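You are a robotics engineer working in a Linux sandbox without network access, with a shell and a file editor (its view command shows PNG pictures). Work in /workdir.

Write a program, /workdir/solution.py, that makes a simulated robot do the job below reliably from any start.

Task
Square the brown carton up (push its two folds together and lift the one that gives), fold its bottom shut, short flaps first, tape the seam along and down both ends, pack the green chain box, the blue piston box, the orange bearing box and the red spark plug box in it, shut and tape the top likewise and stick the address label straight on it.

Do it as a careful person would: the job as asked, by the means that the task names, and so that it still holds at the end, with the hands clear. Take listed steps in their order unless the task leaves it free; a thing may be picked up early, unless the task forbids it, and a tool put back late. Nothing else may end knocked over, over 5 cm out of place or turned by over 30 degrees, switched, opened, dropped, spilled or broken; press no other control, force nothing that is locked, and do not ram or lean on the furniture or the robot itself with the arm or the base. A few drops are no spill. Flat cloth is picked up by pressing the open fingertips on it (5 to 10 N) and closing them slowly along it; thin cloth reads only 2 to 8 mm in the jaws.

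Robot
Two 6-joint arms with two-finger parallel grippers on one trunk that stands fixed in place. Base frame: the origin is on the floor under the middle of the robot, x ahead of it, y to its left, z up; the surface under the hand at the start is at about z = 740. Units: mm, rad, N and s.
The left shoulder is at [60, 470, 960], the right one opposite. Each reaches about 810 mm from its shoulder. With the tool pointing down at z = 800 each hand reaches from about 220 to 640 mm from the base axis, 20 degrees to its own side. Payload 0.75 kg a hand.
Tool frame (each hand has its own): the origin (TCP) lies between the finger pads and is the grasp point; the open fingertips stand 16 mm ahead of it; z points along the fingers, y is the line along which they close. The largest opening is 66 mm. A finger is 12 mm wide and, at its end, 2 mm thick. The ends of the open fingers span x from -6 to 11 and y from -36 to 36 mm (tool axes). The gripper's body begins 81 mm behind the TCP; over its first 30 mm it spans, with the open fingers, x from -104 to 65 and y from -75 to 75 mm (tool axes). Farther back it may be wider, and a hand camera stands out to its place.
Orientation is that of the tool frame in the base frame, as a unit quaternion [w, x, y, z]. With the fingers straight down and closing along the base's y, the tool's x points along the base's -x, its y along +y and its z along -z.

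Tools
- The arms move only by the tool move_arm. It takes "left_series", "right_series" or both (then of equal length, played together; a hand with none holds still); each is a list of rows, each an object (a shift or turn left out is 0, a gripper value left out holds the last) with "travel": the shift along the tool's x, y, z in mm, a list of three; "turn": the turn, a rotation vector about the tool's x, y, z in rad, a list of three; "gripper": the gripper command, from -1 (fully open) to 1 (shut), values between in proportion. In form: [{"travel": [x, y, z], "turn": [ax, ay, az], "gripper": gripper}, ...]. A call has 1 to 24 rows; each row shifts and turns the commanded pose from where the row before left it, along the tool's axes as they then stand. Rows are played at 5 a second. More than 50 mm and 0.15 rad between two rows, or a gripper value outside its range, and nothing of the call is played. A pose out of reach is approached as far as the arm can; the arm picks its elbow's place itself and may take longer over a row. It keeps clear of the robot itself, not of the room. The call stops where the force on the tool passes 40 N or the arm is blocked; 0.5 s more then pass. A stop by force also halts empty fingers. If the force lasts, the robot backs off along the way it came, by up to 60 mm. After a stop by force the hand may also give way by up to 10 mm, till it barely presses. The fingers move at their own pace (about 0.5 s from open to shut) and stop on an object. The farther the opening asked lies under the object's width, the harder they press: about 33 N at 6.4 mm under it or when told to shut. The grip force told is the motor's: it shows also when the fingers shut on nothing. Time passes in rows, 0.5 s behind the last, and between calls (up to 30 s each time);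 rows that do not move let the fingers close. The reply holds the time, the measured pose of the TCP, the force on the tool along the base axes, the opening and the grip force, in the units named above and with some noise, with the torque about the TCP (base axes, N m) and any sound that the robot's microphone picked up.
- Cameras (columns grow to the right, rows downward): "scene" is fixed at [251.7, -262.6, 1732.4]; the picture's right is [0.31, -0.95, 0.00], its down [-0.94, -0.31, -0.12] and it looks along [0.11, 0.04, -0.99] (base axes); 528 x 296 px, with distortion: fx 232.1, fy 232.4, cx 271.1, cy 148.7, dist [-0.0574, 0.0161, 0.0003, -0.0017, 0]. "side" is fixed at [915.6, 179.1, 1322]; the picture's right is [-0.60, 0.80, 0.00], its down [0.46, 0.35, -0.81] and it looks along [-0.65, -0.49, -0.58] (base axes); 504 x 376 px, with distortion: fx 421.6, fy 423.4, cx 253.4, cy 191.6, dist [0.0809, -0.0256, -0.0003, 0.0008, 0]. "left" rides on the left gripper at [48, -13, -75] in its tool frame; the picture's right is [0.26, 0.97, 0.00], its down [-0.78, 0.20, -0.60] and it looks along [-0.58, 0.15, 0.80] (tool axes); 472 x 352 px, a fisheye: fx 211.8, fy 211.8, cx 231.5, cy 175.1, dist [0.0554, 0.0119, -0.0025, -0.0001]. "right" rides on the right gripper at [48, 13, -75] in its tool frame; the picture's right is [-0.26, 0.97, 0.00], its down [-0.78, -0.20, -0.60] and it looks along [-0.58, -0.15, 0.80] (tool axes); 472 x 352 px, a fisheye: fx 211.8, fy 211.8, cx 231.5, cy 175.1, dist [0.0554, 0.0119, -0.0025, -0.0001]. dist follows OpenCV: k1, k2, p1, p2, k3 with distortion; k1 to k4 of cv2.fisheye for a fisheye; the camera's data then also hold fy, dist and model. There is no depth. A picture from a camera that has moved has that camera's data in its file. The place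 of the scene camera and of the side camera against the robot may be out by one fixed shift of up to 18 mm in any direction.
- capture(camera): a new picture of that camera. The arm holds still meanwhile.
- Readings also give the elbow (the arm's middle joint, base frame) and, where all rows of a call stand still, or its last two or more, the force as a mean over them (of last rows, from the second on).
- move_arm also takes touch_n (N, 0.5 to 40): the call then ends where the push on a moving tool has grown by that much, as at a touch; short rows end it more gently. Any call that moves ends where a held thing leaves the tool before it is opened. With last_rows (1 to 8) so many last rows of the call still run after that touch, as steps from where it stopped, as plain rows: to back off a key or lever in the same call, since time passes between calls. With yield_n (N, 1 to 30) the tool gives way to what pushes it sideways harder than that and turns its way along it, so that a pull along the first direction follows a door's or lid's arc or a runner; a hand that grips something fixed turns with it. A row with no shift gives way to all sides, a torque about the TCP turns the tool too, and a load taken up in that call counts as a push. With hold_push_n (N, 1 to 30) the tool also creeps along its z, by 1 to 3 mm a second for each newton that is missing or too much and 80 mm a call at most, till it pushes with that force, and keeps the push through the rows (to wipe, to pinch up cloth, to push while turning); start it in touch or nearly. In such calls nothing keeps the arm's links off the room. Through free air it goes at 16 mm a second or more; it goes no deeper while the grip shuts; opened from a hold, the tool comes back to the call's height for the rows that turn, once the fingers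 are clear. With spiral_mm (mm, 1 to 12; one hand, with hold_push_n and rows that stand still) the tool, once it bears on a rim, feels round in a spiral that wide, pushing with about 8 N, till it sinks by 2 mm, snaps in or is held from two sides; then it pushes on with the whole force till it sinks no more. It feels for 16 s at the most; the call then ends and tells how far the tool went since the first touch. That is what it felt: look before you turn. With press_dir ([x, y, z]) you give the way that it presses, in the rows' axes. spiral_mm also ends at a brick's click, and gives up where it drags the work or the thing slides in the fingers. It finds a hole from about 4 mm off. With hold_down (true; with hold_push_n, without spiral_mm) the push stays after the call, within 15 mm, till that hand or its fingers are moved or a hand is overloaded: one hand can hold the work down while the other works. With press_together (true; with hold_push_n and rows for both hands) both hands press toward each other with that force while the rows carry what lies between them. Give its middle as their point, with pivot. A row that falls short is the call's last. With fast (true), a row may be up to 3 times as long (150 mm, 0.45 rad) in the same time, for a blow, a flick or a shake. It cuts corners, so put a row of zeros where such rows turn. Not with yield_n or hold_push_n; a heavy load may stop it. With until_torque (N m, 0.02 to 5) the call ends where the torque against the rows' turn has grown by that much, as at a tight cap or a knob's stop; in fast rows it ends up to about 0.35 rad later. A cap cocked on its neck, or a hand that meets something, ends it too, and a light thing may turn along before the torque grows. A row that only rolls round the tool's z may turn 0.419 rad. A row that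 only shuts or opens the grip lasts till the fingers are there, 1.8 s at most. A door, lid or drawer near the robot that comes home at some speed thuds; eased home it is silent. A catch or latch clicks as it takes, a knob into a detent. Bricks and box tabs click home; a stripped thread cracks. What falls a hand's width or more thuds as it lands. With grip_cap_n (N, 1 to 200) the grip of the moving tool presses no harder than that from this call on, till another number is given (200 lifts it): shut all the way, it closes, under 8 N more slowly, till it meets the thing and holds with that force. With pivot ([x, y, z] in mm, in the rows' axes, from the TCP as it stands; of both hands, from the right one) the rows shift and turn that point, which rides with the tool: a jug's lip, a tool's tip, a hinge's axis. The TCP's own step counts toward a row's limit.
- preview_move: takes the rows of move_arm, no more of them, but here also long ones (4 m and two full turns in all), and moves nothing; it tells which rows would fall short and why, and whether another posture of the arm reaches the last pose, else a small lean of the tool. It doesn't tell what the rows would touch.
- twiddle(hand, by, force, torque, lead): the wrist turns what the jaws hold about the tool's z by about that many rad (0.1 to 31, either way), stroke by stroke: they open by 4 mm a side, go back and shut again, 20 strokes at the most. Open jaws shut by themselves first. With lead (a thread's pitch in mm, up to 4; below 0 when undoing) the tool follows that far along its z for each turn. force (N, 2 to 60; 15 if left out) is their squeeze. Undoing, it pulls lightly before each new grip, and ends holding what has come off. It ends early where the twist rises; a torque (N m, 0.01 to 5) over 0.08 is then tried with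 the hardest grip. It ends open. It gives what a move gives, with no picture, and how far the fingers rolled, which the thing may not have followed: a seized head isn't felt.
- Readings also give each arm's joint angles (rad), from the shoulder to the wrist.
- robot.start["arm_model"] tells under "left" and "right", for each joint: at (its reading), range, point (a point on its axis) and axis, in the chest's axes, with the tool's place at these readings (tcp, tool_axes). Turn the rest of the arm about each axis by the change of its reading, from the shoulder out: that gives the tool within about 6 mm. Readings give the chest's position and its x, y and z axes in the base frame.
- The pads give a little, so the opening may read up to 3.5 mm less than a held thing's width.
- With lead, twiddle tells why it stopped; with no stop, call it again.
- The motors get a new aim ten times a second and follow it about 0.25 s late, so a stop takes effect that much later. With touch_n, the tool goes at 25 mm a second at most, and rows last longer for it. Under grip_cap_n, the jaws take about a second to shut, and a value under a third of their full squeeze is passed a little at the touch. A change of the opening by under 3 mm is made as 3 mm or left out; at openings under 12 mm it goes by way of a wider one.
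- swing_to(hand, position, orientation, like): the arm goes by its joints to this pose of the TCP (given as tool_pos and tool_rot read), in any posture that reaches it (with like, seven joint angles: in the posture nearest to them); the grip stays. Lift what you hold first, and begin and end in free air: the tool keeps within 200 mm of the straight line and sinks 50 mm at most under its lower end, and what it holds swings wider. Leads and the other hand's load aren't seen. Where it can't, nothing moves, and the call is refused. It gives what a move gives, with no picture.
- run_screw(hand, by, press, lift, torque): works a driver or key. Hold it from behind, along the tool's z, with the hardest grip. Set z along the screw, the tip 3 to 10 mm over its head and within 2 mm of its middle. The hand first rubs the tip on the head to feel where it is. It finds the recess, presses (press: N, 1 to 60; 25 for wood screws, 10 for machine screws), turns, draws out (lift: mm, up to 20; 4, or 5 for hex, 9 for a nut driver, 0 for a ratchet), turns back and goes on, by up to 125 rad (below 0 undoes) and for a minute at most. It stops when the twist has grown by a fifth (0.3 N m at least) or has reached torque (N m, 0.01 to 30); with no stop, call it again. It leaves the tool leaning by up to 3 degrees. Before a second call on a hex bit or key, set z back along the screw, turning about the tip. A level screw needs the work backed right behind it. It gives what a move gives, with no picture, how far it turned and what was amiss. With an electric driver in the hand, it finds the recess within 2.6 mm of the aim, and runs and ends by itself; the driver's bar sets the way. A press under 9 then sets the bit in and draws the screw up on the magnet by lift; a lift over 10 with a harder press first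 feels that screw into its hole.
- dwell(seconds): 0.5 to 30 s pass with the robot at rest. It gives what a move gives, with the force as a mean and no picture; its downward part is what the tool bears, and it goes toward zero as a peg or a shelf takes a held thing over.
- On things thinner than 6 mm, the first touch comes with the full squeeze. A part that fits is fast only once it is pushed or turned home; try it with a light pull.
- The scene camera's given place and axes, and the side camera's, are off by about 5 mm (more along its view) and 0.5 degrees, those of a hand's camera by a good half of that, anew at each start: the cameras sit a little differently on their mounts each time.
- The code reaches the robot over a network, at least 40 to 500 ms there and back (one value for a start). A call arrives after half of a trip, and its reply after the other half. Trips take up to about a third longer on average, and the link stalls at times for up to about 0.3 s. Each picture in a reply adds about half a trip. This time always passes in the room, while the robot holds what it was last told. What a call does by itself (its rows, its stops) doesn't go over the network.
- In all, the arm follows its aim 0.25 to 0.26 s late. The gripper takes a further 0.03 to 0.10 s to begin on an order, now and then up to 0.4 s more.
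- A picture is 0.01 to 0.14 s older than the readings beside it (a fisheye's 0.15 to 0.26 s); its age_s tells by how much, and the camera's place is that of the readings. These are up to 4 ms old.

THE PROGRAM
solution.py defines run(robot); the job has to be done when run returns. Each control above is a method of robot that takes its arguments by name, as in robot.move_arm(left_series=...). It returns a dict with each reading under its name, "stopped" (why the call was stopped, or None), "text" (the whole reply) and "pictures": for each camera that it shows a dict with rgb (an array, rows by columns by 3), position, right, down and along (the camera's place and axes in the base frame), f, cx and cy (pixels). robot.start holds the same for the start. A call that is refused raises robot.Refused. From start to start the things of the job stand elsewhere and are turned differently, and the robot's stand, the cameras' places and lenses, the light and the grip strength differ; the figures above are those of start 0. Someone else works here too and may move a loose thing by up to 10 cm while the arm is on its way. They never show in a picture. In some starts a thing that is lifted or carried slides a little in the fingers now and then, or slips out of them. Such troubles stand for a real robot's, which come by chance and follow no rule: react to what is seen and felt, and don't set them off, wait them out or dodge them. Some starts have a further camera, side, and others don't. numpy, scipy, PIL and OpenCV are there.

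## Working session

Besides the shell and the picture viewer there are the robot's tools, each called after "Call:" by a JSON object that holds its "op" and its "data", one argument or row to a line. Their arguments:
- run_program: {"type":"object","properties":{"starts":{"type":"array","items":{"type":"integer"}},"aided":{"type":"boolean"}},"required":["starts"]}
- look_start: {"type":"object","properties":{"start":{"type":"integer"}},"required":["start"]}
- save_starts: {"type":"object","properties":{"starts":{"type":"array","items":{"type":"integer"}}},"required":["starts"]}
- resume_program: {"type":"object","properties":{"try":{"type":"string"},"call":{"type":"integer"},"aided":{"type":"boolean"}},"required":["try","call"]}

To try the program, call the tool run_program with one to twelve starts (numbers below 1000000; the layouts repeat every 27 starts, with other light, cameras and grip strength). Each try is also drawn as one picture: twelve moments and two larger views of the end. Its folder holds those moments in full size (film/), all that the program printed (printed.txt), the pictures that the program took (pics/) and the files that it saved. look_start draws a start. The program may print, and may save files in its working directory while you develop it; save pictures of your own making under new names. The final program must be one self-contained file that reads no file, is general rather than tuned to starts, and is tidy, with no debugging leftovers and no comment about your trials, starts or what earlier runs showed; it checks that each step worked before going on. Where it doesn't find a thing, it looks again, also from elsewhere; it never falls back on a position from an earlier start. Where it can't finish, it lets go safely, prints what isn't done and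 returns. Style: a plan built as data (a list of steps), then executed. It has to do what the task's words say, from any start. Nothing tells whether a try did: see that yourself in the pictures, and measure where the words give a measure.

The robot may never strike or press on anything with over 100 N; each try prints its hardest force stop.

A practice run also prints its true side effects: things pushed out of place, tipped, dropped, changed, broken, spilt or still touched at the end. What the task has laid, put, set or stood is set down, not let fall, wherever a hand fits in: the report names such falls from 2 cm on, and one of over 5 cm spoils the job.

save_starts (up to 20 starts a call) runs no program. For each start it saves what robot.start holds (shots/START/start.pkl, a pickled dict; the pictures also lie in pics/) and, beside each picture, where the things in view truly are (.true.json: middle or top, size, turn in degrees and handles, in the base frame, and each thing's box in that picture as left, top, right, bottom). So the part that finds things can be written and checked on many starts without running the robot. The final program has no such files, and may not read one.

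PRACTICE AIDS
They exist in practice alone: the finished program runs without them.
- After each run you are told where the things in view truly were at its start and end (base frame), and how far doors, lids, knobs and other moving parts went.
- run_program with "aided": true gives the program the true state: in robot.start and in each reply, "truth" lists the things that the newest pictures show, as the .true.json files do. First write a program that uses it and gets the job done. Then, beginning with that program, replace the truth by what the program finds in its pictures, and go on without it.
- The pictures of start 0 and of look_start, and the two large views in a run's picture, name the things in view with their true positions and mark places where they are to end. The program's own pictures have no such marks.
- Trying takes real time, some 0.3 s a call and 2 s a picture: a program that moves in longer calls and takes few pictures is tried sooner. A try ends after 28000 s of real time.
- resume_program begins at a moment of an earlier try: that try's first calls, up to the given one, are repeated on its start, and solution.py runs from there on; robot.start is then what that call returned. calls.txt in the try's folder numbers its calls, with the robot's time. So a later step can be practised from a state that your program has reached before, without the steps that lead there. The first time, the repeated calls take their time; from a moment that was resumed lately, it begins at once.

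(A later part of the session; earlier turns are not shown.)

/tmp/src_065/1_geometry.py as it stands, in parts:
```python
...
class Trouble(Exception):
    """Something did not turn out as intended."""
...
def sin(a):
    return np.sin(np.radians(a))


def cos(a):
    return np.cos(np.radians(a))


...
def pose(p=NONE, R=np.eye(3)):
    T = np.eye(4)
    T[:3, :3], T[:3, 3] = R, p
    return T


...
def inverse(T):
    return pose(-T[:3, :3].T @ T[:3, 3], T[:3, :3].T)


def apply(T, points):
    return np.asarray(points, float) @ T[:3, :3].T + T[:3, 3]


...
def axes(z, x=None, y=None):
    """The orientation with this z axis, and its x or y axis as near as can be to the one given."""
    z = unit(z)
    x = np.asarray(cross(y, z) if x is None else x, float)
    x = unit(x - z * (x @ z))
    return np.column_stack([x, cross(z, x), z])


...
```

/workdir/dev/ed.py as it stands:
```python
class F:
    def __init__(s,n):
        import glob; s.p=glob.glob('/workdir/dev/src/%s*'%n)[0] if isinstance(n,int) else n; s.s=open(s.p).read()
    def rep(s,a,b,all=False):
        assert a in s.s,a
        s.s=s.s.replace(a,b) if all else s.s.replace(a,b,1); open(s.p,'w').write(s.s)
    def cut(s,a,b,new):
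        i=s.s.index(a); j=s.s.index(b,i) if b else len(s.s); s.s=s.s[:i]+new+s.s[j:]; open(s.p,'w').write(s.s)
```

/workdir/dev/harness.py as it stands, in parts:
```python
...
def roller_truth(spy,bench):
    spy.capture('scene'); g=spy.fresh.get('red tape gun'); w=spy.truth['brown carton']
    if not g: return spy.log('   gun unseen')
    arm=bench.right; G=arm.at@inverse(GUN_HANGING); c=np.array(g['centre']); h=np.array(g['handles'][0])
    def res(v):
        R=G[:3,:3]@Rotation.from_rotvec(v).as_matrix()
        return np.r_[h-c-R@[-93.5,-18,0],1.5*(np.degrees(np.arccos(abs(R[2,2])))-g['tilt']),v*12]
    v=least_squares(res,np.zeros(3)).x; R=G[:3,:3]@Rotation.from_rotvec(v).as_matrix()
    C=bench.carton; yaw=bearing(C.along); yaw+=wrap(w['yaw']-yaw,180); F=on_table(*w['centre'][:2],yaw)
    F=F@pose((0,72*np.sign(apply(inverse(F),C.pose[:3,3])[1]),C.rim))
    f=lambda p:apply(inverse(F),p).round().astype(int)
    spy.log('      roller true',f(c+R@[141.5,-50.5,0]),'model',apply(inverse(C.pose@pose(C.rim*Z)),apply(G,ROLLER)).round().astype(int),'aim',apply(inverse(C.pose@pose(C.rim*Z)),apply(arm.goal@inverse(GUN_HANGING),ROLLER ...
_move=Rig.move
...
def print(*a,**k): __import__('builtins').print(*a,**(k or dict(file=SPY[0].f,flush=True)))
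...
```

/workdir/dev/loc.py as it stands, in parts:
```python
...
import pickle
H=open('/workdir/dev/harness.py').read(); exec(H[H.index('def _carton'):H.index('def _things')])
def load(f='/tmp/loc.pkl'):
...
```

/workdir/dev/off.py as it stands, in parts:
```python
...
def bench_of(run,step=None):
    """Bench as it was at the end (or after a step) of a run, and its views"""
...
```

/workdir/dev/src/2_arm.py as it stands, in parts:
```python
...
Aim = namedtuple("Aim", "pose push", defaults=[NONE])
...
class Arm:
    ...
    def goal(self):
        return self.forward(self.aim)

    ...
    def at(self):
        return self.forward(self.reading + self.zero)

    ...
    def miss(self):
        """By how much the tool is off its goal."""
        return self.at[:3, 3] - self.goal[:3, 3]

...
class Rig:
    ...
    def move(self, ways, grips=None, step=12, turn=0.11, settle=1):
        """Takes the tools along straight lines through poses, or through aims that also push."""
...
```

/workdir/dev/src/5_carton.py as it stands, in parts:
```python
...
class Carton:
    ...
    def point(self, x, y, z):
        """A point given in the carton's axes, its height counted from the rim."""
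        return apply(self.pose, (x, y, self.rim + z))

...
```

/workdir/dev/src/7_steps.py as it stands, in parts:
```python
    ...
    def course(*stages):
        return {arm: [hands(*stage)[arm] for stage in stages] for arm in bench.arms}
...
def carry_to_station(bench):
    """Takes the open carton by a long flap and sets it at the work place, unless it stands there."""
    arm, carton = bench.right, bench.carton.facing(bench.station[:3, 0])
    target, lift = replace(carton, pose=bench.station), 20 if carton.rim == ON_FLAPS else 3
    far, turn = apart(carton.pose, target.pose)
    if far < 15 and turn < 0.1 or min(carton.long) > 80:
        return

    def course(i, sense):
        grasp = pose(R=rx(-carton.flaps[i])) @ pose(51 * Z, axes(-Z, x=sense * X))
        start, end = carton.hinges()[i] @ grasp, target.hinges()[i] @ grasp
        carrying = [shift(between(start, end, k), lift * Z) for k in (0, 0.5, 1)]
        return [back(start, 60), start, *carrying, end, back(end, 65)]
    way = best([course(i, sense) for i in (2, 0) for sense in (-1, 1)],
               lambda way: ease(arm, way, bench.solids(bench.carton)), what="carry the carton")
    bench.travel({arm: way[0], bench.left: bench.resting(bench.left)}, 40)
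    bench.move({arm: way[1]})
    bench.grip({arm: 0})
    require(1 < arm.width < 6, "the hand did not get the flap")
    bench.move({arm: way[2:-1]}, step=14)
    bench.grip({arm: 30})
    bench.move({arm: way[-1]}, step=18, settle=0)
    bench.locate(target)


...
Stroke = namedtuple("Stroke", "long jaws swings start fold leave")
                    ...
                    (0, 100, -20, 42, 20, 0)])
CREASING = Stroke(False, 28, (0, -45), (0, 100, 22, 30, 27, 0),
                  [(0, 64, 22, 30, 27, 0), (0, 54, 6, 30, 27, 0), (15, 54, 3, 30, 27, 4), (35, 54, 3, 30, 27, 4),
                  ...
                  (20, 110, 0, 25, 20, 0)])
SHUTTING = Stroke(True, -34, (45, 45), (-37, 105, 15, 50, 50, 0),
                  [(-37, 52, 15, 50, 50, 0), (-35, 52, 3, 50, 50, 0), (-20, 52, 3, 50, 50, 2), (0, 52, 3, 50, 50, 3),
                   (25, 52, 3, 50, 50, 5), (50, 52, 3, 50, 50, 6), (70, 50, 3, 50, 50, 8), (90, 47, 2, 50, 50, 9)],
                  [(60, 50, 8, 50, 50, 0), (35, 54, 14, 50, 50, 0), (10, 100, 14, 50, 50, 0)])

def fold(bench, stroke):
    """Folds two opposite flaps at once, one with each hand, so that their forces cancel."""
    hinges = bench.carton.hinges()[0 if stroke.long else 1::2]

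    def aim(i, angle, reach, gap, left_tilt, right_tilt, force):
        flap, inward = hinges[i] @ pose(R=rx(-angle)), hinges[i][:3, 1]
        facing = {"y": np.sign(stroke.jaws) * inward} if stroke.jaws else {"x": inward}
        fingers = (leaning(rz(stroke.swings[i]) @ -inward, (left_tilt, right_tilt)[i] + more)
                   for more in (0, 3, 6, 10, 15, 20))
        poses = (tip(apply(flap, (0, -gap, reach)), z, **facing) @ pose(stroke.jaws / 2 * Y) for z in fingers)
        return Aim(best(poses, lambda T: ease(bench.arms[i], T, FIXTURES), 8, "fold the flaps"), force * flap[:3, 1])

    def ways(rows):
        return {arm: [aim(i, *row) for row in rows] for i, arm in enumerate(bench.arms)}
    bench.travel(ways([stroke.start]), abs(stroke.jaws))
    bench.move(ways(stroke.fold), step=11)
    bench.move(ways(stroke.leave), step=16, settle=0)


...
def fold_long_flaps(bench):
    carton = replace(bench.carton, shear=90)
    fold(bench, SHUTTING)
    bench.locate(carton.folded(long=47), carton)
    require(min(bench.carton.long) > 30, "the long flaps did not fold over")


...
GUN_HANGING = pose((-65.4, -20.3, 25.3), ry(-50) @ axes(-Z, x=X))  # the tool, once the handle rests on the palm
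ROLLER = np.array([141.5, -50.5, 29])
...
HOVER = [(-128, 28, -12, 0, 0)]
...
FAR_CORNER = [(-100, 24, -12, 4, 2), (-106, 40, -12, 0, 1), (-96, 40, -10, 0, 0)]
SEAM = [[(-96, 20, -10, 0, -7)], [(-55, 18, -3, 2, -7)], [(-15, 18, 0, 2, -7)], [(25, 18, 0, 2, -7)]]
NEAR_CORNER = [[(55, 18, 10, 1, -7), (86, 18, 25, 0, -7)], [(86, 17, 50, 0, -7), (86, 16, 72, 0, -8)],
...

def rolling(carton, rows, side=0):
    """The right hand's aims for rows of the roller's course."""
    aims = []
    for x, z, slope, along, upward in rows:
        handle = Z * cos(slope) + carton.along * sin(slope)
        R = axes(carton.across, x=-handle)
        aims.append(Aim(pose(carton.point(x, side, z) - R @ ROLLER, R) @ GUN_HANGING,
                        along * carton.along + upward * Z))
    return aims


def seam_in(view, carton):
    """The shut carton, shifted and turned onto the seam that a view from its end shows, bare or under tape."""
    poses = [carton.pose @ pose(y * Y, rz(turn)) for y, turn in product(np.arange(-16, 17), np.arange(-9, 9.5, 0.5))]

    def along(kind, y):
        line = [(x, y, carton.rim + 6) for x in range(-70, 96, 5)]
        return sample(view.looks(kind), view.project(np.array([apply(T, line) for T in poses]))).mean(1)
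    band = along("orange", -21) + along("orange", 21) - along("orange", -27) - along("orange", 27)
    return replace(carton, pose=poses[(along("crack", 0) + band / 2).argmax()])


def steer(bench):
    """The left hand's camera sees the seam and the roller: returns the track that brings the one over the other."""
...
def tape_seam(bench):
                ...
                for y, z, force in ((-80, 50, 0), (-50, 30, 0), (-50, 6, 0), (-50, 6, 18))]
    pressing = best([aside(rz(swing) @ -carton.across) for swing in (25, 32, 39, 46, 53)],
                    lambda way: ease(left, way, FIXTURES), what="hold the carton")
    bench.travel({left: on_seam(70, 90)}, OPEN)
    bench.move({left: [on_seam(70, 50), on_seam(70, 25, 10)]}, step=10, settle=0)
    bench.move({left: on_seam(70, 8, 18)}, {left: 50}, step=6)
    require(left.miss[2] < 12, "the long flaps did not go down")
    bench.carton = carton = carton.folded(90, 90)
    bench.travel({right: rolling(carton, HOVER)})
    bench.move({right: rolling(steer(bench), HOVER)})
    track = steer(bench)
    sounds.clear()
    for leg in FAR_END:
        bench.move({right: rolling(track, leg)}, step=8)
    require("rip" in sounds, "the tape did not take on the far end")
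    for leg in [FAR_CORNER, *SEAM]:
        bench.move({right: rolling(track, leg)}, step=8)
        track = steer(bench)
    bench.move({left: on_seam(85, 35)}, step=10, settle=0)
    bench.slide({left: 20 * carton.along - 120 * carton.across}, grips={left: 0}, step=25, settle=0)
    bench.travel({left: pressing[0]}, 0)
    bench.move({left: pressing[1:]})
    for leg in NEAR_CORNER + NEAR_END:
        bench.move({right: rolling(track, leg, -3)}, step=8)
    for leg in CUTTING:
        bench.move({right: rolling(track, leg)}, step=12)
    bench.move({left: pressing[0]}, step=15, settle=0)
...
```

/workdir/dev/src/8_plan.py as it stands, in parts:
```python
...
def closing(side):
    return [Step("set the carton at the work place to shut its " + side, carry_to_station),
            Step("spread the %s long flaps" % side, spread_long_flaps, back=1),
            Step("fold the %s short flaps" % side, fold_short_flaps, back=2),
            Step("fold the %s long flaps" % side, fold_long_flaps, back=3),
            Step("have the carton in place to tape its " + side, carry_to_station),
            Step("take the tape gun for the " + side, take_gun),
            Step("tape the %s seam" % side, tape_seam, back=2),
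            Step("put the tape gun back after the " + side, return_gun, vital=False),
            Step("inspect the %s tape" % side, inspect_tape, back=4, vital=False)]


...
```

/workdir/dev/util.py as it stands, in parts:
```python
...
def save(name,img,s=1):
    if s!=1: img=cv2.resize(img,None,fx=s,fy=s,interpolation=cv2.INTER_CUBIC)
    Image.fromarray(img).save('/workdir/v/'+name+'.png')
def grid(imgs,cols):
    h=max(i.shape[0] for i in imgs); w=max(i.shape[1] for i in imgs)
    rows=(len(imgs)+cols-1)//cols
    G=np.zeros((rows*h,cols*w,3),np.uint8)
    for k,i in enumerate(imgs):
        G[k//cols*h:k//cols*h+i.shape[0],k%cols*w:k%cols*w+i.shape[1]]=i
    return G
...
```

```bash
cd /workdir; cat > /tmp/e1.py <<'EOF'
from ed import F
f=F(7)
f.cut('SHUTTING = Stroke(','def fold(bench','''SHUTTING = Stroke(True, -44, (45, 45), (-37, 105, 15, 50, 50, 0),
                  [(-37, 54, 15, 50, 50, 0), (-35, 54, 3, 50, 50, 0), (-20, 54, 3, 50, 50, 2), (0, 55, 3, 50, 50, 3),
                   (25, 55, 3, 50, 50, 5), (50, 54, 3, 50, 50, 6), (70, 51, 3, 50, 50, 8), (90, 47, 2, 50, 50, 9)],
                  [(60, 50, 8, 50, 50, 0), (35, 54, 14, 50, 50, 0), (10, 100, 14, 50, 50, 0)])


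''')
f.rep('CREASING = Stroke(False, 28,','CREASING = Stroke(False, 32,')
f.rep('''    carton = replace(bench.carton, shear=90)
    fold(bench, SHUTTING)
''','''    carton = replace(bench.carton, shear=90)
    start, *rows = [(max(angle, min(*carton.long, 10)), *rest) for angle, *rest in (SHUTTING.start, *SHUTTING.fold)]
    fold(bench, SHUTTING._replace(start=start, fold=rows))
''')
f.rep('''    if far < 15 and turn < 0.1 or min(carton.long) > 80:
''','''    if max(far / 15, turn / 0.1) < 1 + bench.retry or min(carton.long) > 80:
''')
f.cut('def rolling(','def seam_in','''def rolling(arm, carton, rows, side=0):
    """The aims of the hand that holds the gun, for rows of the roller's course."""
    aims = []
    for x, z, slope, along, upward in rows:
        R = axes(carton.across, x=-Z * cos(slope) - carton.along * sin(slope)) @ GUN_HANGING[:3, :3]
        aims.append(Aim(pose(carton.point(x, side, z) - R @ arm.load.nose, R), along * carton.along + upward * Z))
    return aims


def roll_pressing(bench, track, rows):
    """Rolls on along the seam. If the hand sinks, the roller sits higher than was thought, and it is sent lower."""
    arm = bench.right
    for _ in range(4):
        bench.move({arm: rolling(arm, track, rows)}, step=8)
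        if arm.miss[2] > -7.5:
            return
        arm.load = arm.load._replace(nose=arm.load.nose - (arm.miss[2] + 3) * arm.at[2, :3])
    raise Trouble("the roller does not come to press on the seam")


''')
f.rep('rolling(carton, HOVER)','rolling(right, carton, HOVER)')
f.rep('rolling(steer(bench), HOVER)','rolling(right, steer(bench), HOVER)')
f.rep('rolling(track, leg','rolling(right, track, leg',all=True)
f.rep('''    for leg in [FAR_CORNER, *SEAM]:
        bench.move({right: rolling(right, track, leg)}, step=8)
        track = steer(bench)
''','''    bench.move({right: rolling(right, track, FAR_CORNER)}, step=8)
    track = steer(bench)
    for row in SEAM:
        roll_pressing(bench, track, [row])
        track = steer(bench)
''')
f.rep('SEAM = [[(-96, 20, -10, 0, -7)], [(-55, 18, -3, 2, -7)], [(-15, 18, 0, 2, -7)], [(25, 18, 0, 2, -7)]]','SEAM = [(-96, 19, -10, 0, -7), (-58, 18, -3, 2, -7), (-18, 18, 0, 2, -7), (25, 18, 0, 2, -7)]')
F(8).rep('fold_long_flaps, back=3)','fold_long_flaps)')
h=F('/workdir/dev/harness.py')
h.rep("apply(G,ROLLER)","apply(arm.at,arm.load.nose)"); h.rep("apply(arm.goal@inverse(GUN_HANGING),ROLLER)","apply(arm.goal,arm.load.nose)")
EOF
dev/py /tmp/e1.py; dev/build "STOP='inspect the'" TRACE=True; for r in 071_start66 073_start62 073_start69; do echo $r; grep -A12 "== take the tape gun" runs/$r/log.txt | grep "resume at" | head -3; done; grep -B1 "== fold the top long" runs/073_start{59,65,68,73}/log.txt | grep resume; sed -n '346,385p' runs/073_start62/log.txt | cut -c1-200
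```

```text
2391 solution.py
071_start66
   -> resume at 135
   -> resume at 207
   -> resume at 278
073_start62
   -> resume at 130
   -> resume at 416
   -> resume at 487
073_start69
   -> resume at 156
   -> resume at 228
   -> resume at 299
runs/073_start59/log.txt-   -> resume at 377
runs/073_start65/log.txt-   -> resume at 379
runs/073_start68/log.txt-   -> resume at 563
runs/073_start73/log.txt-   -> resume at 348
== push the carton back (20 min)
#336 744s L [ 320  330 1022] e[ 0  0 -2] w66.0 f8 R [ 390 -205  919] e[1 0 4] w66.0 f11
#337 745s L [ 320  330 1022] e[ 0  0 -2] w66.0 f7 R [ 391 -205  919] e[1 1 4] w66.0 f11
#338 747s R [ 403 -187  838] e[ 8 11 20] w66.0 f15
#339 752s R [426 -64 825] e[12 -3  7] w66.0 f15
#340 754s R [420 -63 910] e[ 6 -2 -5] w66.0 f6
#341 757s L [ 324  -28 1016] e[1 1 1] w66.0 f9 R [ 324 -155 1031] e[2 2 4] w66.0 f11
   locate [ 373. -162.] y149 shear 90 flaps [-42  -1 -35  -2] k0.228 1.1s err [ 2. -6.] -0.9 sh-1 fl[-2  0  0  0]
#344 761s L [ 301  -46 1083] e[1 2 2] w66.0 f17 R [ 284 -229 1098] e[1 1 4] w66.0 f9
   locate [ 373. -161.] y149 shear 90 flaps [-42  -1 -35  -3] k0.257 1.6s err [ 1. -5.] -0.9 sh-1 fl[-2  0  0 -2]
#347 766s R [ 403 -110  919] e[1 2 4] w66.0 f14
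#348 768s R [415 -94 838] e[ 7 10 20] w66.0 f14
#349 771s R [431 -66 828] e[17 -6 10] w65.3 f15
#350 772s R [419 -62 910] e[ 6 -1 -5] w66.0 f6
#351 775s L [ 324  -30 1019] e[1 0 4] w66.0 f5 R [ 325 -157 1030] e[3 1 3] w66.0 f10
   locate [ 397. -119.] y148 shear 92 flaps [-46  -1 -36  -3] k0.225 1.2s err [ 2. -6.] -1.5 sh1 fl[-6  0 -1 -2]
#354 781s L [ 321  330 1024] e[1 0 0] w66.0 f9 R [430 -70 918] e[2 1 3] w66.0 f11
#355 783s R [440 -55 838] e[ 7  9 20] w66.0 f15
#356 785s R [435 -63 839] e[21 -3 21] w64.9 f17
#357 786s R [417 -60 910] e[ 4  0 -5] w66.0 f5
#358 790s L [ 325  -28 1015] e[2 2 0] w66.0 f13 R [ 325 -156 1030] e[3 2 3] w66.0 f10
   locate [ 397. -117.] y148 shear 92 flaps [-42  -1 -36  -3] k0.234 1.6s err [ 2. -5.] -1.1 sh1 fl[-3  0 -1 -2]
!! TROUBLE Trouble('the carton did not go where it was pushed') []
   T#361 pic101 BB:90 BT:-39 BW:91 FT:-35 LT:-1 LW:88 RB:89 RT:0 RW:88 | carton [359, -174, 792] y149.0 t90 | inside [396, -113, 748] y149.0 tNone
Could not push the carton back: the carton did not go where it was pushed.
#363 794s L [ 326  -29 1014] e[ 1 -1 -1] w66.0 f12 R [ 327 -155 1032] e[2 0 1] w66.0 f9
#364 795s L [ 326  -29 1015] e[ 1  0 -1] w66.0 f12 R [ 328 -155 1032] e[2 0 1] w66.0 f9
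#365 797s L [ 326  -26 1106] e[1 2 0] w66.0 f18
#366 801s L [ 319  329 1023] e[-1  0 -1] w66.0 f8 R [ 320 -327 1027] e[0 3 3] w66.0 f6
#367 805s L [ 337  -37 1017] e[3 1 3] w66.0 f4 R [ 319 -178 1017] e[3 1 2] w66.0 f10
   locate [ 399. -119.] y148 shear 92 flaps [-46  -2 -36   0] k0.221 1.2s err [ 4. -7.] -1.3 sh1 fl[-6 -2 -1  1]
== push the carton back (22 min)
#370 811s L [ 319  330 1023] e[-1  0 -1] w66.0 f9 R [432 -69 918] e[2 2 3] w66.0 f16
#371 814s R [442 -54 838] e[ 7  8 20] w66.0 f16
#372 815s R [435 -63 840] e[21 -3 22] w64.9 f16
#373 817s R [418 -61 910] e[ 4  0 -5] w66.0 f5
#374 821s L [ 325  -28 1016] e[2 1 1] w66.0 f8 R [ 327 -156 1030] e[4 1 3] w66.0 f9
   locate [ 397. -117.] y148 shear 92 flaps [-42  -2 -36  -2] k0.242 1.5s err [ 2. -5.] -1.2 sh1 fl[-3 -2 -1  0]
   T#377 pic107 BB:90 BT:-39 BW:91 FT:-35 LT:-1 LW:88 RB:89 RT:0 RW:88 | carton [359, -174, 792] y149.0 t90 | inside [395, -112, 748] y149.0 tNone
   -> resume at 378
```

```bash
cd /workdir; for r in 073_start59 073_start65 073_start68 073_start69 073_start73 071_start66 071_start72; do echo $r; grep -A7 "== push the carton back" runs/$r/log.txt | grep -E "^#[0-9]+ [0-9]+s R|locate" | cut -c1-110; done; grep -h "inside [a-z]* " runs/07[13]*/log.txt | grep -v T# | awk '{print $2,$NF}' | sort | awk '{a[$1]=a[$1]" "$2} END{for(k in a) print k,a[k]}'; grep -n "BOXES =" -A3 dev/src/4_things.py
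cat > /tmp/v1.py <<'EOF'
from off import *
import util
b=bench_of('073_start62'); ps=[p for p in b.d['pics'] if p['cam'] in('right','left') and 315<p['n']<360]
print([(p['n'],p['cam']) for p in ps])
b2=bench_of('073_start69'); p2=[p for p in b2.d['pics'] if p['cam']=='right' and 480<p['n']<500]; print([p['n'] for p in p2])
ims=[p['pic']['rgb'] for p in ps if p['cam']=='right'][:5]+[p2[0]['pic']['rgb']]
util.save('a',util.grid(ims,3))
EOF
dev/py /tmp/v1.py
```

```text
073_start59
#352 754s R [ 389 -212  917] e[ 1 -1  2] w65.8 f10
#353 756s R [ 391 -207  918] e[2 1 3] w65.8 f9
#354 758s R [ 396 -202  822] e[ 2 -2  4] w65.8 f14
#355 763s R [418 -64 815] e[ 4 -3 -3] w65.8 f18
#356 764s R [417 -65 909] e[ 4 -4 -6] w65.8 f6
   locate [ 390. -108.] y150 shear 92 flaps [-42  -2 -38  -3] k0.234 1.8s err [-3. -0.] 0.0 sh1 fl[-4 -1 -2 -2
073_start65
#356 786s R [ 386 -205  917] e[2 1 2] w65.9 f10
#357 789s R [ 390 -199  820] e[ 1 -1  2] w65.9 f12
#358 793s R [417 -62 813] e[ 4 -1 -5] w65.9 f17
#359 795s R [417 -62 909] e[ 4 -1 -6] w65.9 f5
   locate [ 388. -112.] y149 shear 92 flaps [-42  -1 -35  -4] k0.234 1.7s err [ 2. -5.] -0.6 sh0 fl[-2 -1  1 -
073_start68
#540 1196s R [ 385 -208  913] e[ 0 -1 -2] w66.1 f10
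#541 1198s R [ 390 -200  816] e[ 0 -1 -2] w66.1 f13
#542 1203s R [416 -63 810] e[ 2 -2 -8] w66.1 f18
#543 1205s R [417 -63 906] e[ 4 -2 -9] w66.1 f6
   locate [ 391. -110.] y149 shear 92 flaps [-38  -4 -38  -3] k0.236 1.4s err [ 6. -4.] -0.7 sh1 fl[ 0 -3 -2 -
073_start69
#500 1082s R [ 392 -204  819] e[ 1 -3  1] w65.7 f11
#501 1087s R [418 -64 814] e[ 4 -4 -4] w65.9 f15
#502 1088s R [417 -65 909] e[ 4 -4 -6] w65.9 f5
   locate [ 392. -112.] y150 shear 92 flaps [-34  -2 -36  -2] k0.238 1.2s err [5. 0.] -0.2 sh1 fl[ 1 -1  1  0]
073_start73
#323 757s R [ 383 -211  915] e[-1  1  0] w65.9 f10
#324 759s R [ 385 -206  914] e[-1  2 -1] w65.9 f10
#325 762s R [ 390 -199  817] e[-1  1 -1] w65.9 f12
#326 766s R [414 -61 813] e[ 1  0 -5] w65.9 f17
#327 768s R [414 -61 908] e[ 1  0 -6] w65.9 f5
   locate [ 390. -109.] y150 shear 90 flaps [-40  -2 -36  -2] k0.232 1.5s err [ 1. -2.] -0.3 sh-1 fl[-2 -1  0 
071_start66
#574 1350s R [ 380 -219  912] e[-1 -4 -3] w65.9 f10
#575 1352s R [ 383 -214  911] e[-1 -3 -4] w65.9 f11
#576 1355s R [ 388 -210  815] e[ 0 -7 -3] w65.9 f14
#577 1359s R [417 -69 807] e[  3  -8 -11] w65.9 f18
#578 1361s R [415 -67 900] e[  1  -6 -15] w65.9 f7
   locate [ 390. -116.] y150 shear 92 flaps [-36  -2 -38   0] k0.217 1.6s err [ 4. -4.] -1.0 sh0 fl[ 0 -2 -1  
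071_start72
#348 772s R [ 382 -212  916] e[-2  1  1] w66.0 f5
#349 773s R [ 385 -206  916] e[-1  3  1] w66.0 f3
#350 776s R [ 389 -202  819] e[-1  0  1] w65.7 f12
#351 780s R [416 -63 812] e[ 3 -2 -6] w66.0 f16
#352 782s R [415 -63 906] e[ 2 -2 -9] w66.0 f6
   locate [ 392. -111.] y149 shear 92 flaps [-36  -2 -38  -1] k0.226 1.6s err [3. 0.] -0.6 sh1 fl[ 1 -1 -1  0]
orange  0.00 0.18 0.20 0.20 0.23 0.23 0.23 0.41 0.42 0.46 1.01
red  0.00 0.00 0.00 0.00 0.01 0.29 0.30 0.33 0.35 0.36 0.39 0.52 0.53
green  0.00 0.40 0.43 0.43 0.45 0.51 0.53 0.60 0.61 0.61
blue  0.00 0.00 0.00 0.25 0.25 0.25 0.27 0.30 0.30 0.39 0.42 0.43
138:BOXES = {"green chain box": (90, 50, 22), "blue piston box": (54, 54, 42),
139-         "orange bearing box": (46, 46, 20), "red spark plug box": (85, 24, 24)}
140-
141-
[(316, 'right'), (321, 'right'), (330, 'right'), (331, 'left'), (333, 'right'), (342, 'right'), (343, 'left'), (345, 'right'), (346, 'left'), (352, 'right'), (353, 'left'), (359, 'right')]
[484, 492, 495]
```

View /workdir/v/a.png

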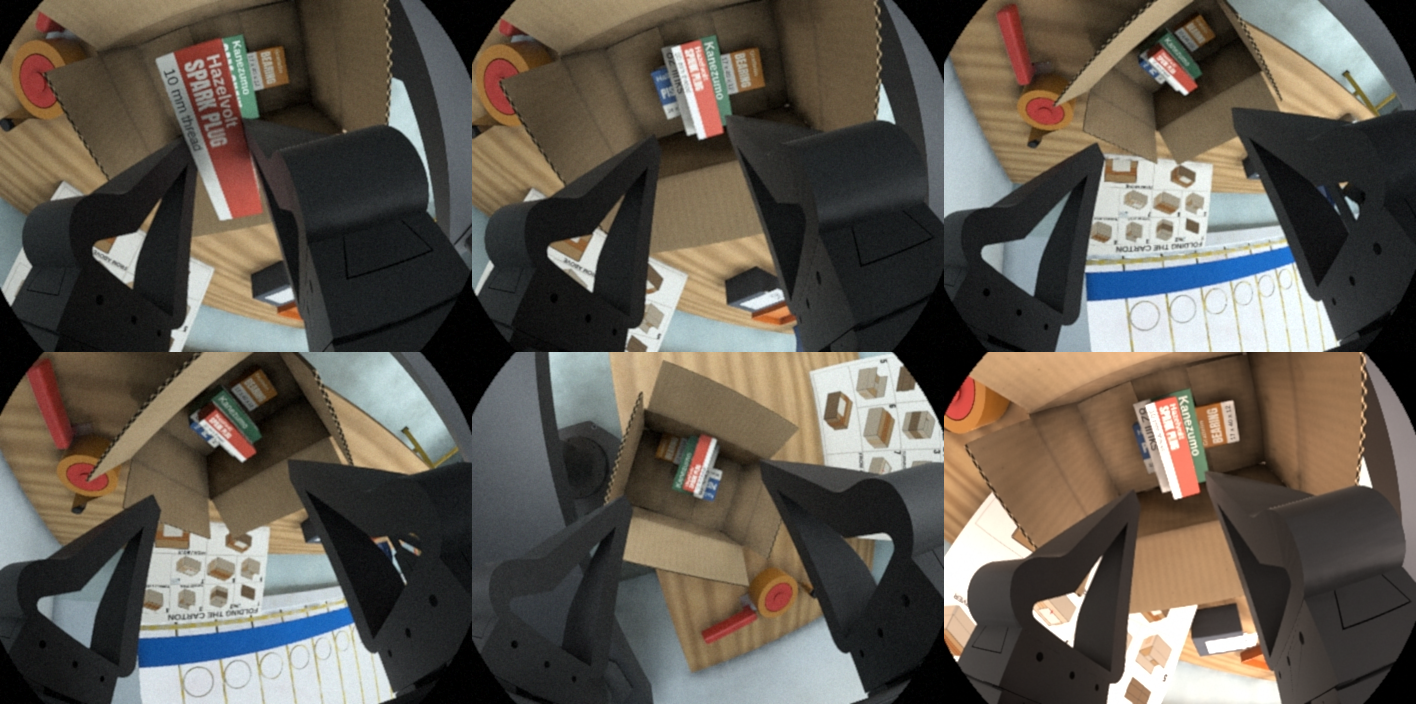

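```bash
cd /workdir; sed -n '/^class View/,/^def /p' dev/src/3_view.py | head -120
```

```text
class View:
    """A picture from a hand's fisheye camera. Its pose follows the arm's calibration."""

    def __init__(self, picture, arm, other):
        self.arm, self.reading = arm, arm.reading
        self.focal = np.array([picture["f"], picture["fy"]])
        self.centre = np.array([picture["cx"], picture["cy"]])
        self.lens = np.array(picture["dist"])
        logs = np.log(cv2.GaussianBlur(np.asarray(picture["rgb"], np.float32), (0, 0), 0.7) + 8)
        self.tones = np.dstack([logs[..., 0] - logs[..., 1], logs[..., 2] - logs[..., 1], logs.mean(2)])
        self.hiding = np.vstack([other.balls(other.reading + other.zero), moved(arm.at, arm.load.balls)])
        self.known = {}
        self.update()

    def update(self):
        """Works out the camera's pose, and which pixels show the room rather than the robot."""
        self.pose = self.arm.forward(self.reading + self.arm.zero) @ self.arm.mount
        self.eye = self.pose[:3, 3]
        free = np.pad(~self.arm.blind[3:-3, 3:-3], 3).astype(np.uint8)
        for ball in self.hiding:
            radius = (ball[3] + 6) / norm(ball[:3] - self.eye) * self.focal[0]
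            cv2.circle(free, tuple(int(c) for c in self.project(ball[:3]).clip(-999, 999)), int(radius), 0, -1)
        self.free = free * np.uint8(255)

    def looks(self, kind):
            channels = [np.ascontiguousarray(c) for c in np.moveaxis(self.tones - self.arm.table_tones, 2, 0)]
            self.known[kind] = LOOKS[kind](*channels).astype(np.float32)
        return self.known[kind]

    def ridges(self, kind, blur):
        """How much more edge there is at each pixel than round it: the xx, xy and yy parts of that tensor."""
        if (kind, blur) not in self.known:
            image, free = self.looks(kind), np.dstack([self.free == 255] * 3).astype(np.float32)
            x, y = (np.atleast_3d(cv2.Sobel(image, -1, *order)) / 8 for order in ((1, 0), (0, 1)))
            tensor = np.dstack([(x * x).sum(2), 2 * (x * y).sum(2), (y * y).sum(2)])
            tensor *= free / (tensor[..., :1] + tensor[..., 2:] + FAINT ** 2)
            near, wide = (cv2.GaussianBlur(tensor, (0, 0), s) / (cv2.GaussianBlur(free, (0, 0), s) + 1e-3)
                          for s in (blur, 3 * blur + 1))
            self.known[kind, blur] = (near - wide) * free
        return self.known[kind, blur]

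    def shows(self, pixels):
        return sample(self.free, pixels) == 255

    def project(self, points):
        Q = (points - self.eye) @ self.pose[:3, :3]
        r = np.hypot(Q[..., 0], Q[..., 1]) + 1e-9
        angle = np.minimum(np.arctan2(r, Q[..., 2]), 1.9)
        return Q[..., :2] * (angle * self.stretch(angle) / r)[..., None] * self.focal + self.centre

    def stretch(self, angle):
        k, a = self.lens, angle * angle
        return 1 + a * (k[0] + a * (k[1] + a * (k[2] + a * k[3])))

    def rays(self, pixels):
        """The directions of pixels, in the camera's frame."""
        m = (pixels - self.centre) / self.focal
        angle = r = norm(m) + 1e-9
        for _ in range(12):
            angle = r / self.stretch(angle)
        return np.concatenate([m * (np.sin(angle) / r)[..., None], np.cos(angle)[..., None]], -1)


def learn_camera(arm, views):
```

Call:
{"op": "resume_program", "data": {
  "try": "071_start66",
  "call": 135,
  "aided": true
}}

```text
start 66: the program ran to its end; ended at 486 s after 69 calls; force stops 0; side effects: none; picture: runs/074_start66/film.png
truly, at the start (base frame, mm): brown carton middle [443.0, -156.0, 742.0], turned -110.0 degrees; green chain box middle [323.0, 81.0, 751.0], turned 140.0 degrees; brown carton inside top [401.0, -141.0, 813.0], turned -110.0 degrees; blue piston box middle [467.0, 42.0, 761.0], turned 113.0 degrees; orange bearing box middle [603.0, 45.0, 750.0], turned 59.0 degrees; red spark plug box middle [365.0, 210.0, 752.0], turned 167.0 degrees; address label middle [572.0, 181.0, 815.0], turned -95.0 degrees; brown carton back bottom flap middle [315.0, -259.0, 751.0], turned to 0.0 degrees (shut 90.0, open 0.0); brown carton front bottom flap middle [362.0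, -127.0, 742.0], turned to 0.0 degrees (shut 90.0, open 0.0); brown carton left bottom flap middle [376.0, -100.0, 748.0], turned to 0.0 degrees (shut 90.0, open 0.0); brown carton back wall middle [396.0, -288.0, 751.0], turned to 178.0 degrees (shut 90.0, open 0.0); brown carton left wall middle [453.0, -128.0, 748.0], turned to 2.0 degrees (shut 90.0, open 0.0); brown carton back top flap middle [477.0, -317.0, 751.0], turned to 0.0 degrees (shut 90.0, open 0.0); brown carton left top flap middle [531.0, -156.0, 748.0], turned to 0.0 degrees (shut 90.0, open 0.0); brown carton front top flap middle [524.0, -185.0, 742.0], turned to 0.0 degrees (shut 90.0, open 0.0); label feeder middle [598.0, 179.0, 777.0], turned -95.0 degrees
truly, at the end (base frame, mm): brown carton middle [341.0, -169.0, 861.0], turned -35.0 degrees; green chain box middle [323.0, 81.0, 751.0], turned 140.0 degrees; brown carton inside top [383.0, -111.0, 906.0], turned -35.0 degrees; blue piston box middle [467.0, 51.0, 761.0], turned 107.0 degrees; orange bearing box middle [603.0, 45.0, 750.0], turned 59.0 degrees; red spark plug box middle [365.0, 210.0, 752.0], turned 167.0 degrees; address label middle [572.0, 181.0, 815.0], turned -95.0 degrees; brown carton right bottom flap middle [439.0, -149.0, 908.0], turned to 90.0 degrees (shut 90.0, open 0.0); brown carton left bottom flap middle [330.0, -75.0, 908.0], turned to 90.0 degrees (shut 90.0, open 0.0); brown carton left wall middle [302.0, -53.0, 861.0], turned to 87.8 degrees (shut 90.0, open 0.0); brown carton right wall middle [468.0, -171.0, 861.0], turned to 87.8 degrees (shut 90.0, open 0.0); brown carton front bottom flap middle [362.0, -140.0, 912.0], turned to 90.3 degrees (shut 90.0, open 0.0); brown carton back bottom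 flap middle [408.0, -84.0, 912.0], turned to 90.3 degrees (shut 90.0, open 0.0); brown carton back wall middle [429.0, -55.0, 861.0], turned to 92.2 degrees (shut 90.0, open 0.0); brown carton left top flap middle [301.0, -52.0, 779.0], turned to -1.2 degrees (shut 90.0, open 0.0); brown carton right top flap middle [468.0, -172.0, 779.0], turned to -1.1 degrees (shut 90.0, open 0.0)
truly, parts that move: brown carton back bottom flap turns from 90 (shut) to 0 (open) degrees: 0 at the start, -74.7 to 90.3 on the way, 90.3 at the end; brown carton front bottom flap turns from 90 (shut) to 0 (open) degrees: 0 at the start, -74.9 to 90.4 on the way, 90.3 at the end; brown carton left bottom flap turns from 90 (shut) to 0 (open) degrees: 0 at the start, -0.3 to 153.6 on the way, 90 at the end; brown carton back wall turns from 90 (shut) to 0 (open) degrees: 178 at the start, 45 to 178 on the way, 92.2 at the end; brown carton left wall turns from 90 (shut) to 0 (open) degrees: 2 at the start, 2 to 135 on the way, 87.8 at the end; brown carton back top flap turns from 90 (shut) to 0 (open) degrees: 0 at the start, -1 to 4.9 on the way, 1.8 at the end; brown carton left top flap turns from 90 (shut) to 0 (open) degrees: 0 at the start, -1.5 to 0 on the way, -1.2 at the end; brown carton front top flap turns from 90 (shut) to 0 (open) degrees: 0 at the start, -2.1 to 3.5 on the way, 1 at the end
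```

```bash
cd /workdir; cut -c1-190 runs/074_start66/log.txt | head -75; grep -n "LOOKS" -A22 dev/src/3_view.py | sed -n 1,45p
```

```text
resumed /workdir/runs/071_start66/keys.pkl take the tape gun for the bottom 0.0000
== tape the bottom seam (0 min)
#136 353s L [337 -71 996] e[ 2 -2 -2] w65.9 f17
#137 355s L [334 -71 933] e[-1 -2  0] p[  0   0 -10] w65.9 f11
#138 357s L [334 -72 919] e[-1 -3  3] p[  0   0 -18] w48.5 f22
#139 363s R [ 481 -414 1099] e[-2 -3 -2] w21.8 f16
#140 368s R [ 495 -272 1188] e[-2 -4 -4] w21.8 f18
#141 372s R [ 562 -216 1119] e[ 0 -2 -1] w21.8 f23
      steer x-128 z27 model -1 seen -6 k0.73 seam 3.0 0.0
#143 374s R [ 558 -222 1112] e[ 2 -1 -8] w21.8 f23
      roller true [-128    6   25] model [-127   12   21] aim [-128    8   28] twist [0 1 0] carton [7 3] 0
      steer x-127 z21 model 9 seen 4 k0.75 seam 3.0 0.0
#146 379s R [ 533 -203 1057] e[ 2 -2 -6] p[-5  3  1] w22.9 f21 heard: rip
      roller true [-120   17  -37] model [-99   9 -35] aim [-96   8 -29] twist [-11  -2   6] carton [7 3] 0
#148 381s R [ 532 -203 1093] e[ 1 -2 -7] p[-5  3  2] w22.9 f14 heard: rip
      roller true [-121   19   -2] model [-99  10   1] aim [-96   8   8] twist [-12  -2   6] carton [7 3] 0
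#150 384s R [ 528 -200 1127] e[ 2 -2 -8] w21.8 f21
      roller true [-101    8   35] model [-97  11  33] aim [-96   8  40] twist [-3  1  1] carton [7 3] 0
      steer x-96 z33 model 10 seen 2 k0.73 seam 2.0 0.5
#153 387s R [ 526 -204 1109] e[ 1 -5 -4] p[ 0  0 -7] w21.8 f18 heard: rip
      roller true [-99  11  18] model [-99  14  15] aim [-96   9  19] twist [-2  0  0] carton [7 3] 0
      steer x-99 z15 model 13 seen 6 k0.75 seam 2.0 0.5
#156 391s R [ 471 -160 1115] e[-4  3 -4] p[-2  1 -7] w21.8 f16 heard: rip
      roller true [-51  11  18] model [-50  11  15] aim [-58   9  18] twist [-4  0  1] carton [7 3] 0
      steer x-50 z15 model 8 seen 1 k0.77 seam 3.0 -0.5
#159 395s R [ 429 -133 1117] e[-4  2 -3] p[-2  1 -7] w21.8 f9 heard: rip, rip
      roller true [-12  12  18] model [-11  12  15] aim [-18  10  18] twist [-4  0  0] carton [7 3] 0
      steer x-11 z15 model 10 seen 4 k0.75 seam 2.0 0.5
#162 398s R [ 395 -106 1118] e[-5  2 -3] p[-2  1 -7] w21.8 f14 heard: rip
      roller true [30 14 18] model [31 12 15] aim [25  9 18] twist [-8  1  0] carton [7 3] 0
      steer x30 z15 model 5 seen -2 k0.75 seam 10.0 -5.5
#165 401s L [325 -61 941] e[ 2 -1 -2] w50.0 f13
#166 403s L [375  48 942] e[-1 -1 -1] w0.0 f8
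#167 409s L [459 -62 974] e[-2 -1  2] w0.0 f15
#168 411s L [462 -65 962] e[-1 -2  4] w0.0 f7
#169 414s L [446 -90 915] e[ 0 -4  1] p[  0   0 -18] w0.0 f18
#170 419s R [ 285  -20 1111] e[-1 -2 -4] p[ 0  0 -7] w21.8 f12 heard: rip, rip, rip
      roller true [81  8 18] model [83 10 15] aim [86  6 18] twist [-3  2  0] carton [10  3] -2
#172 425s R [ 195   59 1005] e[ 0 -2 -8] p[ 0  0 -8] w21.8 f18
      roller true [78  5 17] model [84  9 12] aim [86  6 16] twist [0 3 1] carton [10  3] -2
#174 427s R [170  78 994] e[ -5  -1 -13] p[ 0  0 -7] w21.8 f19 heard: rip
      roller true [108   5   8] model [112   7   6] aim [110   3  16] twist [0 3 0] carton [10  3] -2
#176 430s R [160  92 985] e[ 1  0 -6] w21.8 f3
      roller true [122   2   3] model [126   3   3] aim [128   2   7] twist [ 0  3 -1] carton [10  3] -2
#178 432s R [170  81 983] e[ -6   3 -12] p[ 4 -3  0] w21.8 f28 heard: rip
      roller true [114   0  -6] model [111   4   2] aim [106   4  10] twist [ 0  2 -3] carton [7 6] -1
#180 435s R [176  77 957] e[-2  1 -6] p[ 5 -4  0] w22.2 f11 heard: rip
      roller true [113  -7 -45] model [106   2 -31] aim [105   4 -28] twist [-1  3 -5] carton [8 6] 0
#182 439s R [ 250    9 1059] e[-2  1 -6] w22.6 f17
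      roller true [145  -3 -38] model [129   7 -37] aim [130   4 -32] twist [-9  4 -5] carton [8 6] 0
#184 444s R [ 216   32 1168] e[-7 -1 -4] w22.6 f24 heard: snap
      roller true [202   1  67] model [187   6  67] aim [185  -1  70] twist [-10   4  -5] carton [8 6] 0
#186 446s L [460 -66 950] e[-2 -4 -8] w0.0 f6
#187 450s L [ 320  328 1025] e[ 0 -2  1] w65.9 f9
   T#188 pic23 BB:90 BW:92 FB:90 LB:90 LW:87 RB:90 | carton [341, -169, 861] y-35.0 t90 | inside [383, -111, 906] y-35.0 tNone | gun [226, 1, 1126] y-28.0 t93
   -> resume at 189
== put the tape gun back after the bottom (5 min)
#190 458s R [ 480 -330 1138] e[-1 -1 -5] w21.8 f17
#191 463s R [ 443 -542  969] e[-1 -3 -4] w21.8 f12
#192 466s R [ 445 -541  867] e[ 0 -2  4] w21.8 f5
#193 469s R [ 401 -536  754] e[-1  2 -2] w21.8 f10
#194 471s R [ 401 -535  755] e[-1  3 -1] w65.9 f8
#195 473s R [ 400 -534  883] e[-2  5 -3] w65.9 f6
   find tape gun True 1.44 [ 470. -517.] 2 err [ 7.6 -3.2] -1.5
   T#197 pic25 FB:90 FT:1 LW:87 RB:90 RT:-1 RW:87 | carton [341, -169, 861] y-35.0 t90 | inside [383, -111, 906] y-35.0 tNone | gun [462, -514, 769] y3.0 t0
   -> resume at 198
== inspect the bottom tape (6 min)
#199 479s R [ 506 -217 1032] e[-1 -4  1] w65.9 f17
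#201 483s L [ 247   -2 1018] e[2 3 1] w65.9 f13
   locate [ 390. -115.] y144 shear 88 flaps [90 90 90 90] k0.163 0.6s err [ 5. -3.] -1.5 sh-0 fl[0 0 0 0]
   cover 2599999999999996 59999999999999999999999999999 9999999999999920
   T#203 pic28 BB:90 BW:92 FB:90 LB:90 LT:-1 LW:87 RB:90 RT:-1 RW:87 | carton [341, -169, 861] y-35.0 t90 | inside [383, -111, 906] y-35.0 tNone
   -> resume at 204
31:LOOKS = {
32-    "foreign": lambda r, b, v: ramp(np.hypot(r, b), 0.05, 0.25),
33-    "green": lambda r, b, v: ramp(r, -0.24, -0.4) * ramp(b, 0.33, 0.24),
34-    "blue": lambda r, b, v: ramp(r, -0.26, -0.4) * ramp(b, 0.34, 0.46),
35-    "orange": lambda r, b, v: ramp(b, -0.04, -0.2),
36-    "red": lambda r, b, v: ramp(r, 0.1, 0.6) * ramp(b, -0.05, 0.08),
37-    "white": lambda r, b, v: ramp(np.hypot(r + 0.21, b - 0.3), 0.2, 0.1) * ramp(v, -0.2, 0.4),
38-    "grey": lambda r, b, v: ramp(np.hypot(r + 0.23, b - 0.35), 0.22, 0.12) * ramp(v, 0.15, -0.15),
39-    "ink": lambda r, b, v: ramp(cv2.morphologyEx(v, cv2.MORPH_BLACKHAT, disc(5)), 0.08, 0.5)
40-    * ramp(cv2.dilate(np.hypot(r, b), disc(4)), 0.3, 0.18),
41-    "crack": lambda r, b, v: ramp(cv2.morphologyEx(v, cv2.MORPH_BLACKHAT, disc(4)), 0, 0.5),
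42-    "shade": lambda r, b, v: 3 * np.dstack([r, b, v]),
43-}
44-
45-
46-FAINT = 0.1  # the step, per pixel, of an edge that counts half
47-
48-
49-class View:
50-    """A picture from a hand's fisheye camera. Its pose follows the arm's calibration."""
51-
52-    def __init__(self, picture, arm, other):
53-        self.arm, self.reading = arm, arm.reading
--
76:            self.known[kind] = LOOKS[kind](*channels).astype(np.float32)
77-        return self.known[kind]
78-
79-    def ridges(self, kind, blur):
80-        """How much more edge there is at each pixel than round it: the xx, xy and yy parts of that tensor."""
81-        if (kind, blur) not in self.known:
82-            image, free = self.looks(kind), np.dstack([self.free == 255] * 3).astype(np.float32)
83-            x, y = (np.atleast_3d(cv2.Sobel(image, -1, *order)) / 8 for order in ((1, 0), (0, 1)))
84-            tensor = np.dstack([(x * x).sum(2), 2 * (x * y).sum(2), (y * y).sum(2)])
85-            tensor *= free / (tensor[..., :1] + tensor[..., 2:] + FAINT ** 2)
86-            near, wide = (cv2.GaussianBlur(tensor, (0, 0), s) / (cv2.GaussianBlur(free, (0, 0), s) + 1e-3)
87-                          for s in (blur, 3 * blur + 1))
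88-            self.known[kind, blur] = (near - wide) * free
89-        return self.known[kind, blur]
90-
91-    def shows(self, pixels):
92-        return sample(self.free, pixels) == 255
93-
94-    def project(self, points):
95-        Q = (points - self.eye) @ self.pose[:3, :3]
96-        r = np.hypot(Q[..., 0], Q[..., 1]) + 1e-9
```

```bash
cd /workdir; for r in 071_start66 073_start69 073_start59 073_start65 073_start73 071_start72 071_start64 071_start58 073_start68 073_start62; do echo $r; awk '/steer/{printf "%s/%s:%s,%s  ", $5-$7,$7,$10,$11} /^   cover/{print " => "$4}' runs/$r/log.txt | head -4; done
```

```text
071_start66
5/-2:1.0,0.0  4/4:1.0,0.0  7/0:1.0,0.0  7/4:1.0,0.0  8/2:1.0,0.0  7/3:1.0,0.0  8/4:1.0,0.0   => 9999200000000000
-1/4:0.0,0.5  0/4:0.0,0.5  1/2:0.0,0.5  0/4:2.0,-0.5  2/5:2.0,-0.5  1/9:0.0,1.0  4/-2:12.0,-9.0   => 9999300000000000
19/-15:0.0,-0.5  19/5:1.0,-0.5  21/6:-2.0,-0.5  18/3:1.0,-1.5  21/-1:1.0,-0.5  21/1:2.0,-3.0  21/2:4.0,-3.5   => 9999500000000000
21/-15:-1.0,0.0  22/2:0.0,-1.0  23/4:0.0,-0.5  23/4:-1.0,-1.0  25/4:0.0,-1.0  20/1:2.0,-3.5  21/0:2.0,-2.0   => 9999300000000000
073_start69
2/-3:1.0,0.5  2/-2:1.0,0.5  5/-4:2.0,0.0  4/1:2.0,0.0  5/-2:1.0,1.0  5/-2:1.0,1.0  5/-2:1.0,0.5   => 9999200000000000
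-5/-1:3.0,-0.5  -4/-2:3.0,-0.5  -1/-3:2.0,-0.5  -1/2:2.0,-1.0  -1/0:3.0,-2.0  -1/5:2.0,-0.5  0/-1:12.0,-8.5   => 9999600000000000
-1/-2:2.0,-0.5  -1/-1:2.0,-1.0  0/1:2.0,-0.5  0/0:3.0,-1.5  -1/0:3.0,-1.0  1/-1:3.0,-2.0  0/1:4.0,-4.0   => 9999999999999930
073_start59
-6/4:1.0,0.0  -5/-1:1.0,0.0  -4/-1:1.0,-0.5  -5/3:1.0,0.0  -3/-5:2.0,-0.5  -3/-1:2.0,-0.5  -3/-1:3.0,-1.5   => 9999999999999900
073_start65
0/-1:3.0,0.0  0/1:3.0,0.0  2/1:2.0,0.5  0/3:2.0,0.5  0/-1:2.0,0.5  -1/0:3.0,0.0  -1/-3:9.0,-4.0   => 9999999999999960
073_start73
-4/4:2.0,0.5  -4/2:2.0,0.5  1/-3:2.0,0.5  1/1:2.0,0.5  2/-2:2.0,0.0  2/0:2.0,0.0  2/-3:10.0,-7.5   => 9999999999999930
071_start72
-6/8:2.0,0.5  -7/1:3.0,0.0  -6/0:3.0,0.0  -5/2:3.0,0.0  -4/1:2.0,1.0  -4/0:3.0,0.0  -4/-4:7.0,-3.0   => 9999999980000000
-2/2:0.0,-0.5  -2/0:0.0,-0.5  -2/2:0.0,-0.5  -3/4:0.0,0.0  -1/-3:0.0,-0.5  -2/-2:0.0,-0.5  -2/-4:3.0,-2.5   => 9999999994000039
071_start64
-21/18:3.0,0.0  -21/0:3.0,0.0  -13/-8:3.0,0.0  -13/-5:3.0,0.0  -12/-5:3.0,0.5  -11/-5:3.0,0.0  -11/-4:3.0,0.0   => 9999999999999910
071_start58
-12/11:1.0,0.0  -12/1:1.0,0.0  -7/-3:1.0,0.5  -7/-1:1.0,0.5  -6/-3:1.0,0.5  -6/-3:1.0,0.0  -6/-2:2.0,-1.0   => 9999999950000000
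073_start68
1/0:0.0,0.0  0/1:1.0,0.0  2/1:1.0,0.0  1/4:1.0,0.0  2/2:1.0,0.5  1/4:1.0,0.5  1/5:0.0,1.0   => 9999999999999993
1/-1:0.0,-0.5  2/1:0.0,-0.5  2/2:0.0,-0.5  2/3:0.0,-0.5  2/4:0.0,0.5  2/-1:3.0,-4.0  2/1:7.0,-6.5   => 9999999999999991
20/-22:0.0,-1.0  21/1:0.0,-0.5  23/-1:0.0,-1.0  24/0:-1.0,-1.0  24/-1:-1.0,0.0  24/-1:-2.0,1.5  25/-1:-2.0,-1.0   => 9999999999999992
073_start62
-7/6:2.0,0.0  -7/2:2.0,0.0  -5/-1:2.0,0.0  -6/1:2.0,0.0  -5/-2:2.0,0.0  -5/-1:2.0,0.0  -5/-4:8.0,-4.5   => 9999999999999920
3/-1:-2.0,0.0  4/-2:-2.0,0.0  1/5:-2.0,0.5  2/5:-2.0,0.5  2/3:-2.0,0.5  3/5:-3.0,0.0  5/5:-4.0,1.5   => 9999300000999999
-2/7:-4.0,0.0  -1/1:-4.0,0.0  -2/2:-4.0,-0.5  -2/5:-3.0,-0.5  -1/5:-3.0,-0.5  0/6:-5.0,0.0  1/0:7.0,-8.5   => 9999200000999999
4/2:-5.0,0.0  3/2:-5.0,0.0  3/3:-5.0,0.0  3/6:-5.0,0.0  3/5:-5.0,0.0  2/8:-5.0,0.0  6/-3:6.0,-7.5   => 9999999985999999
```

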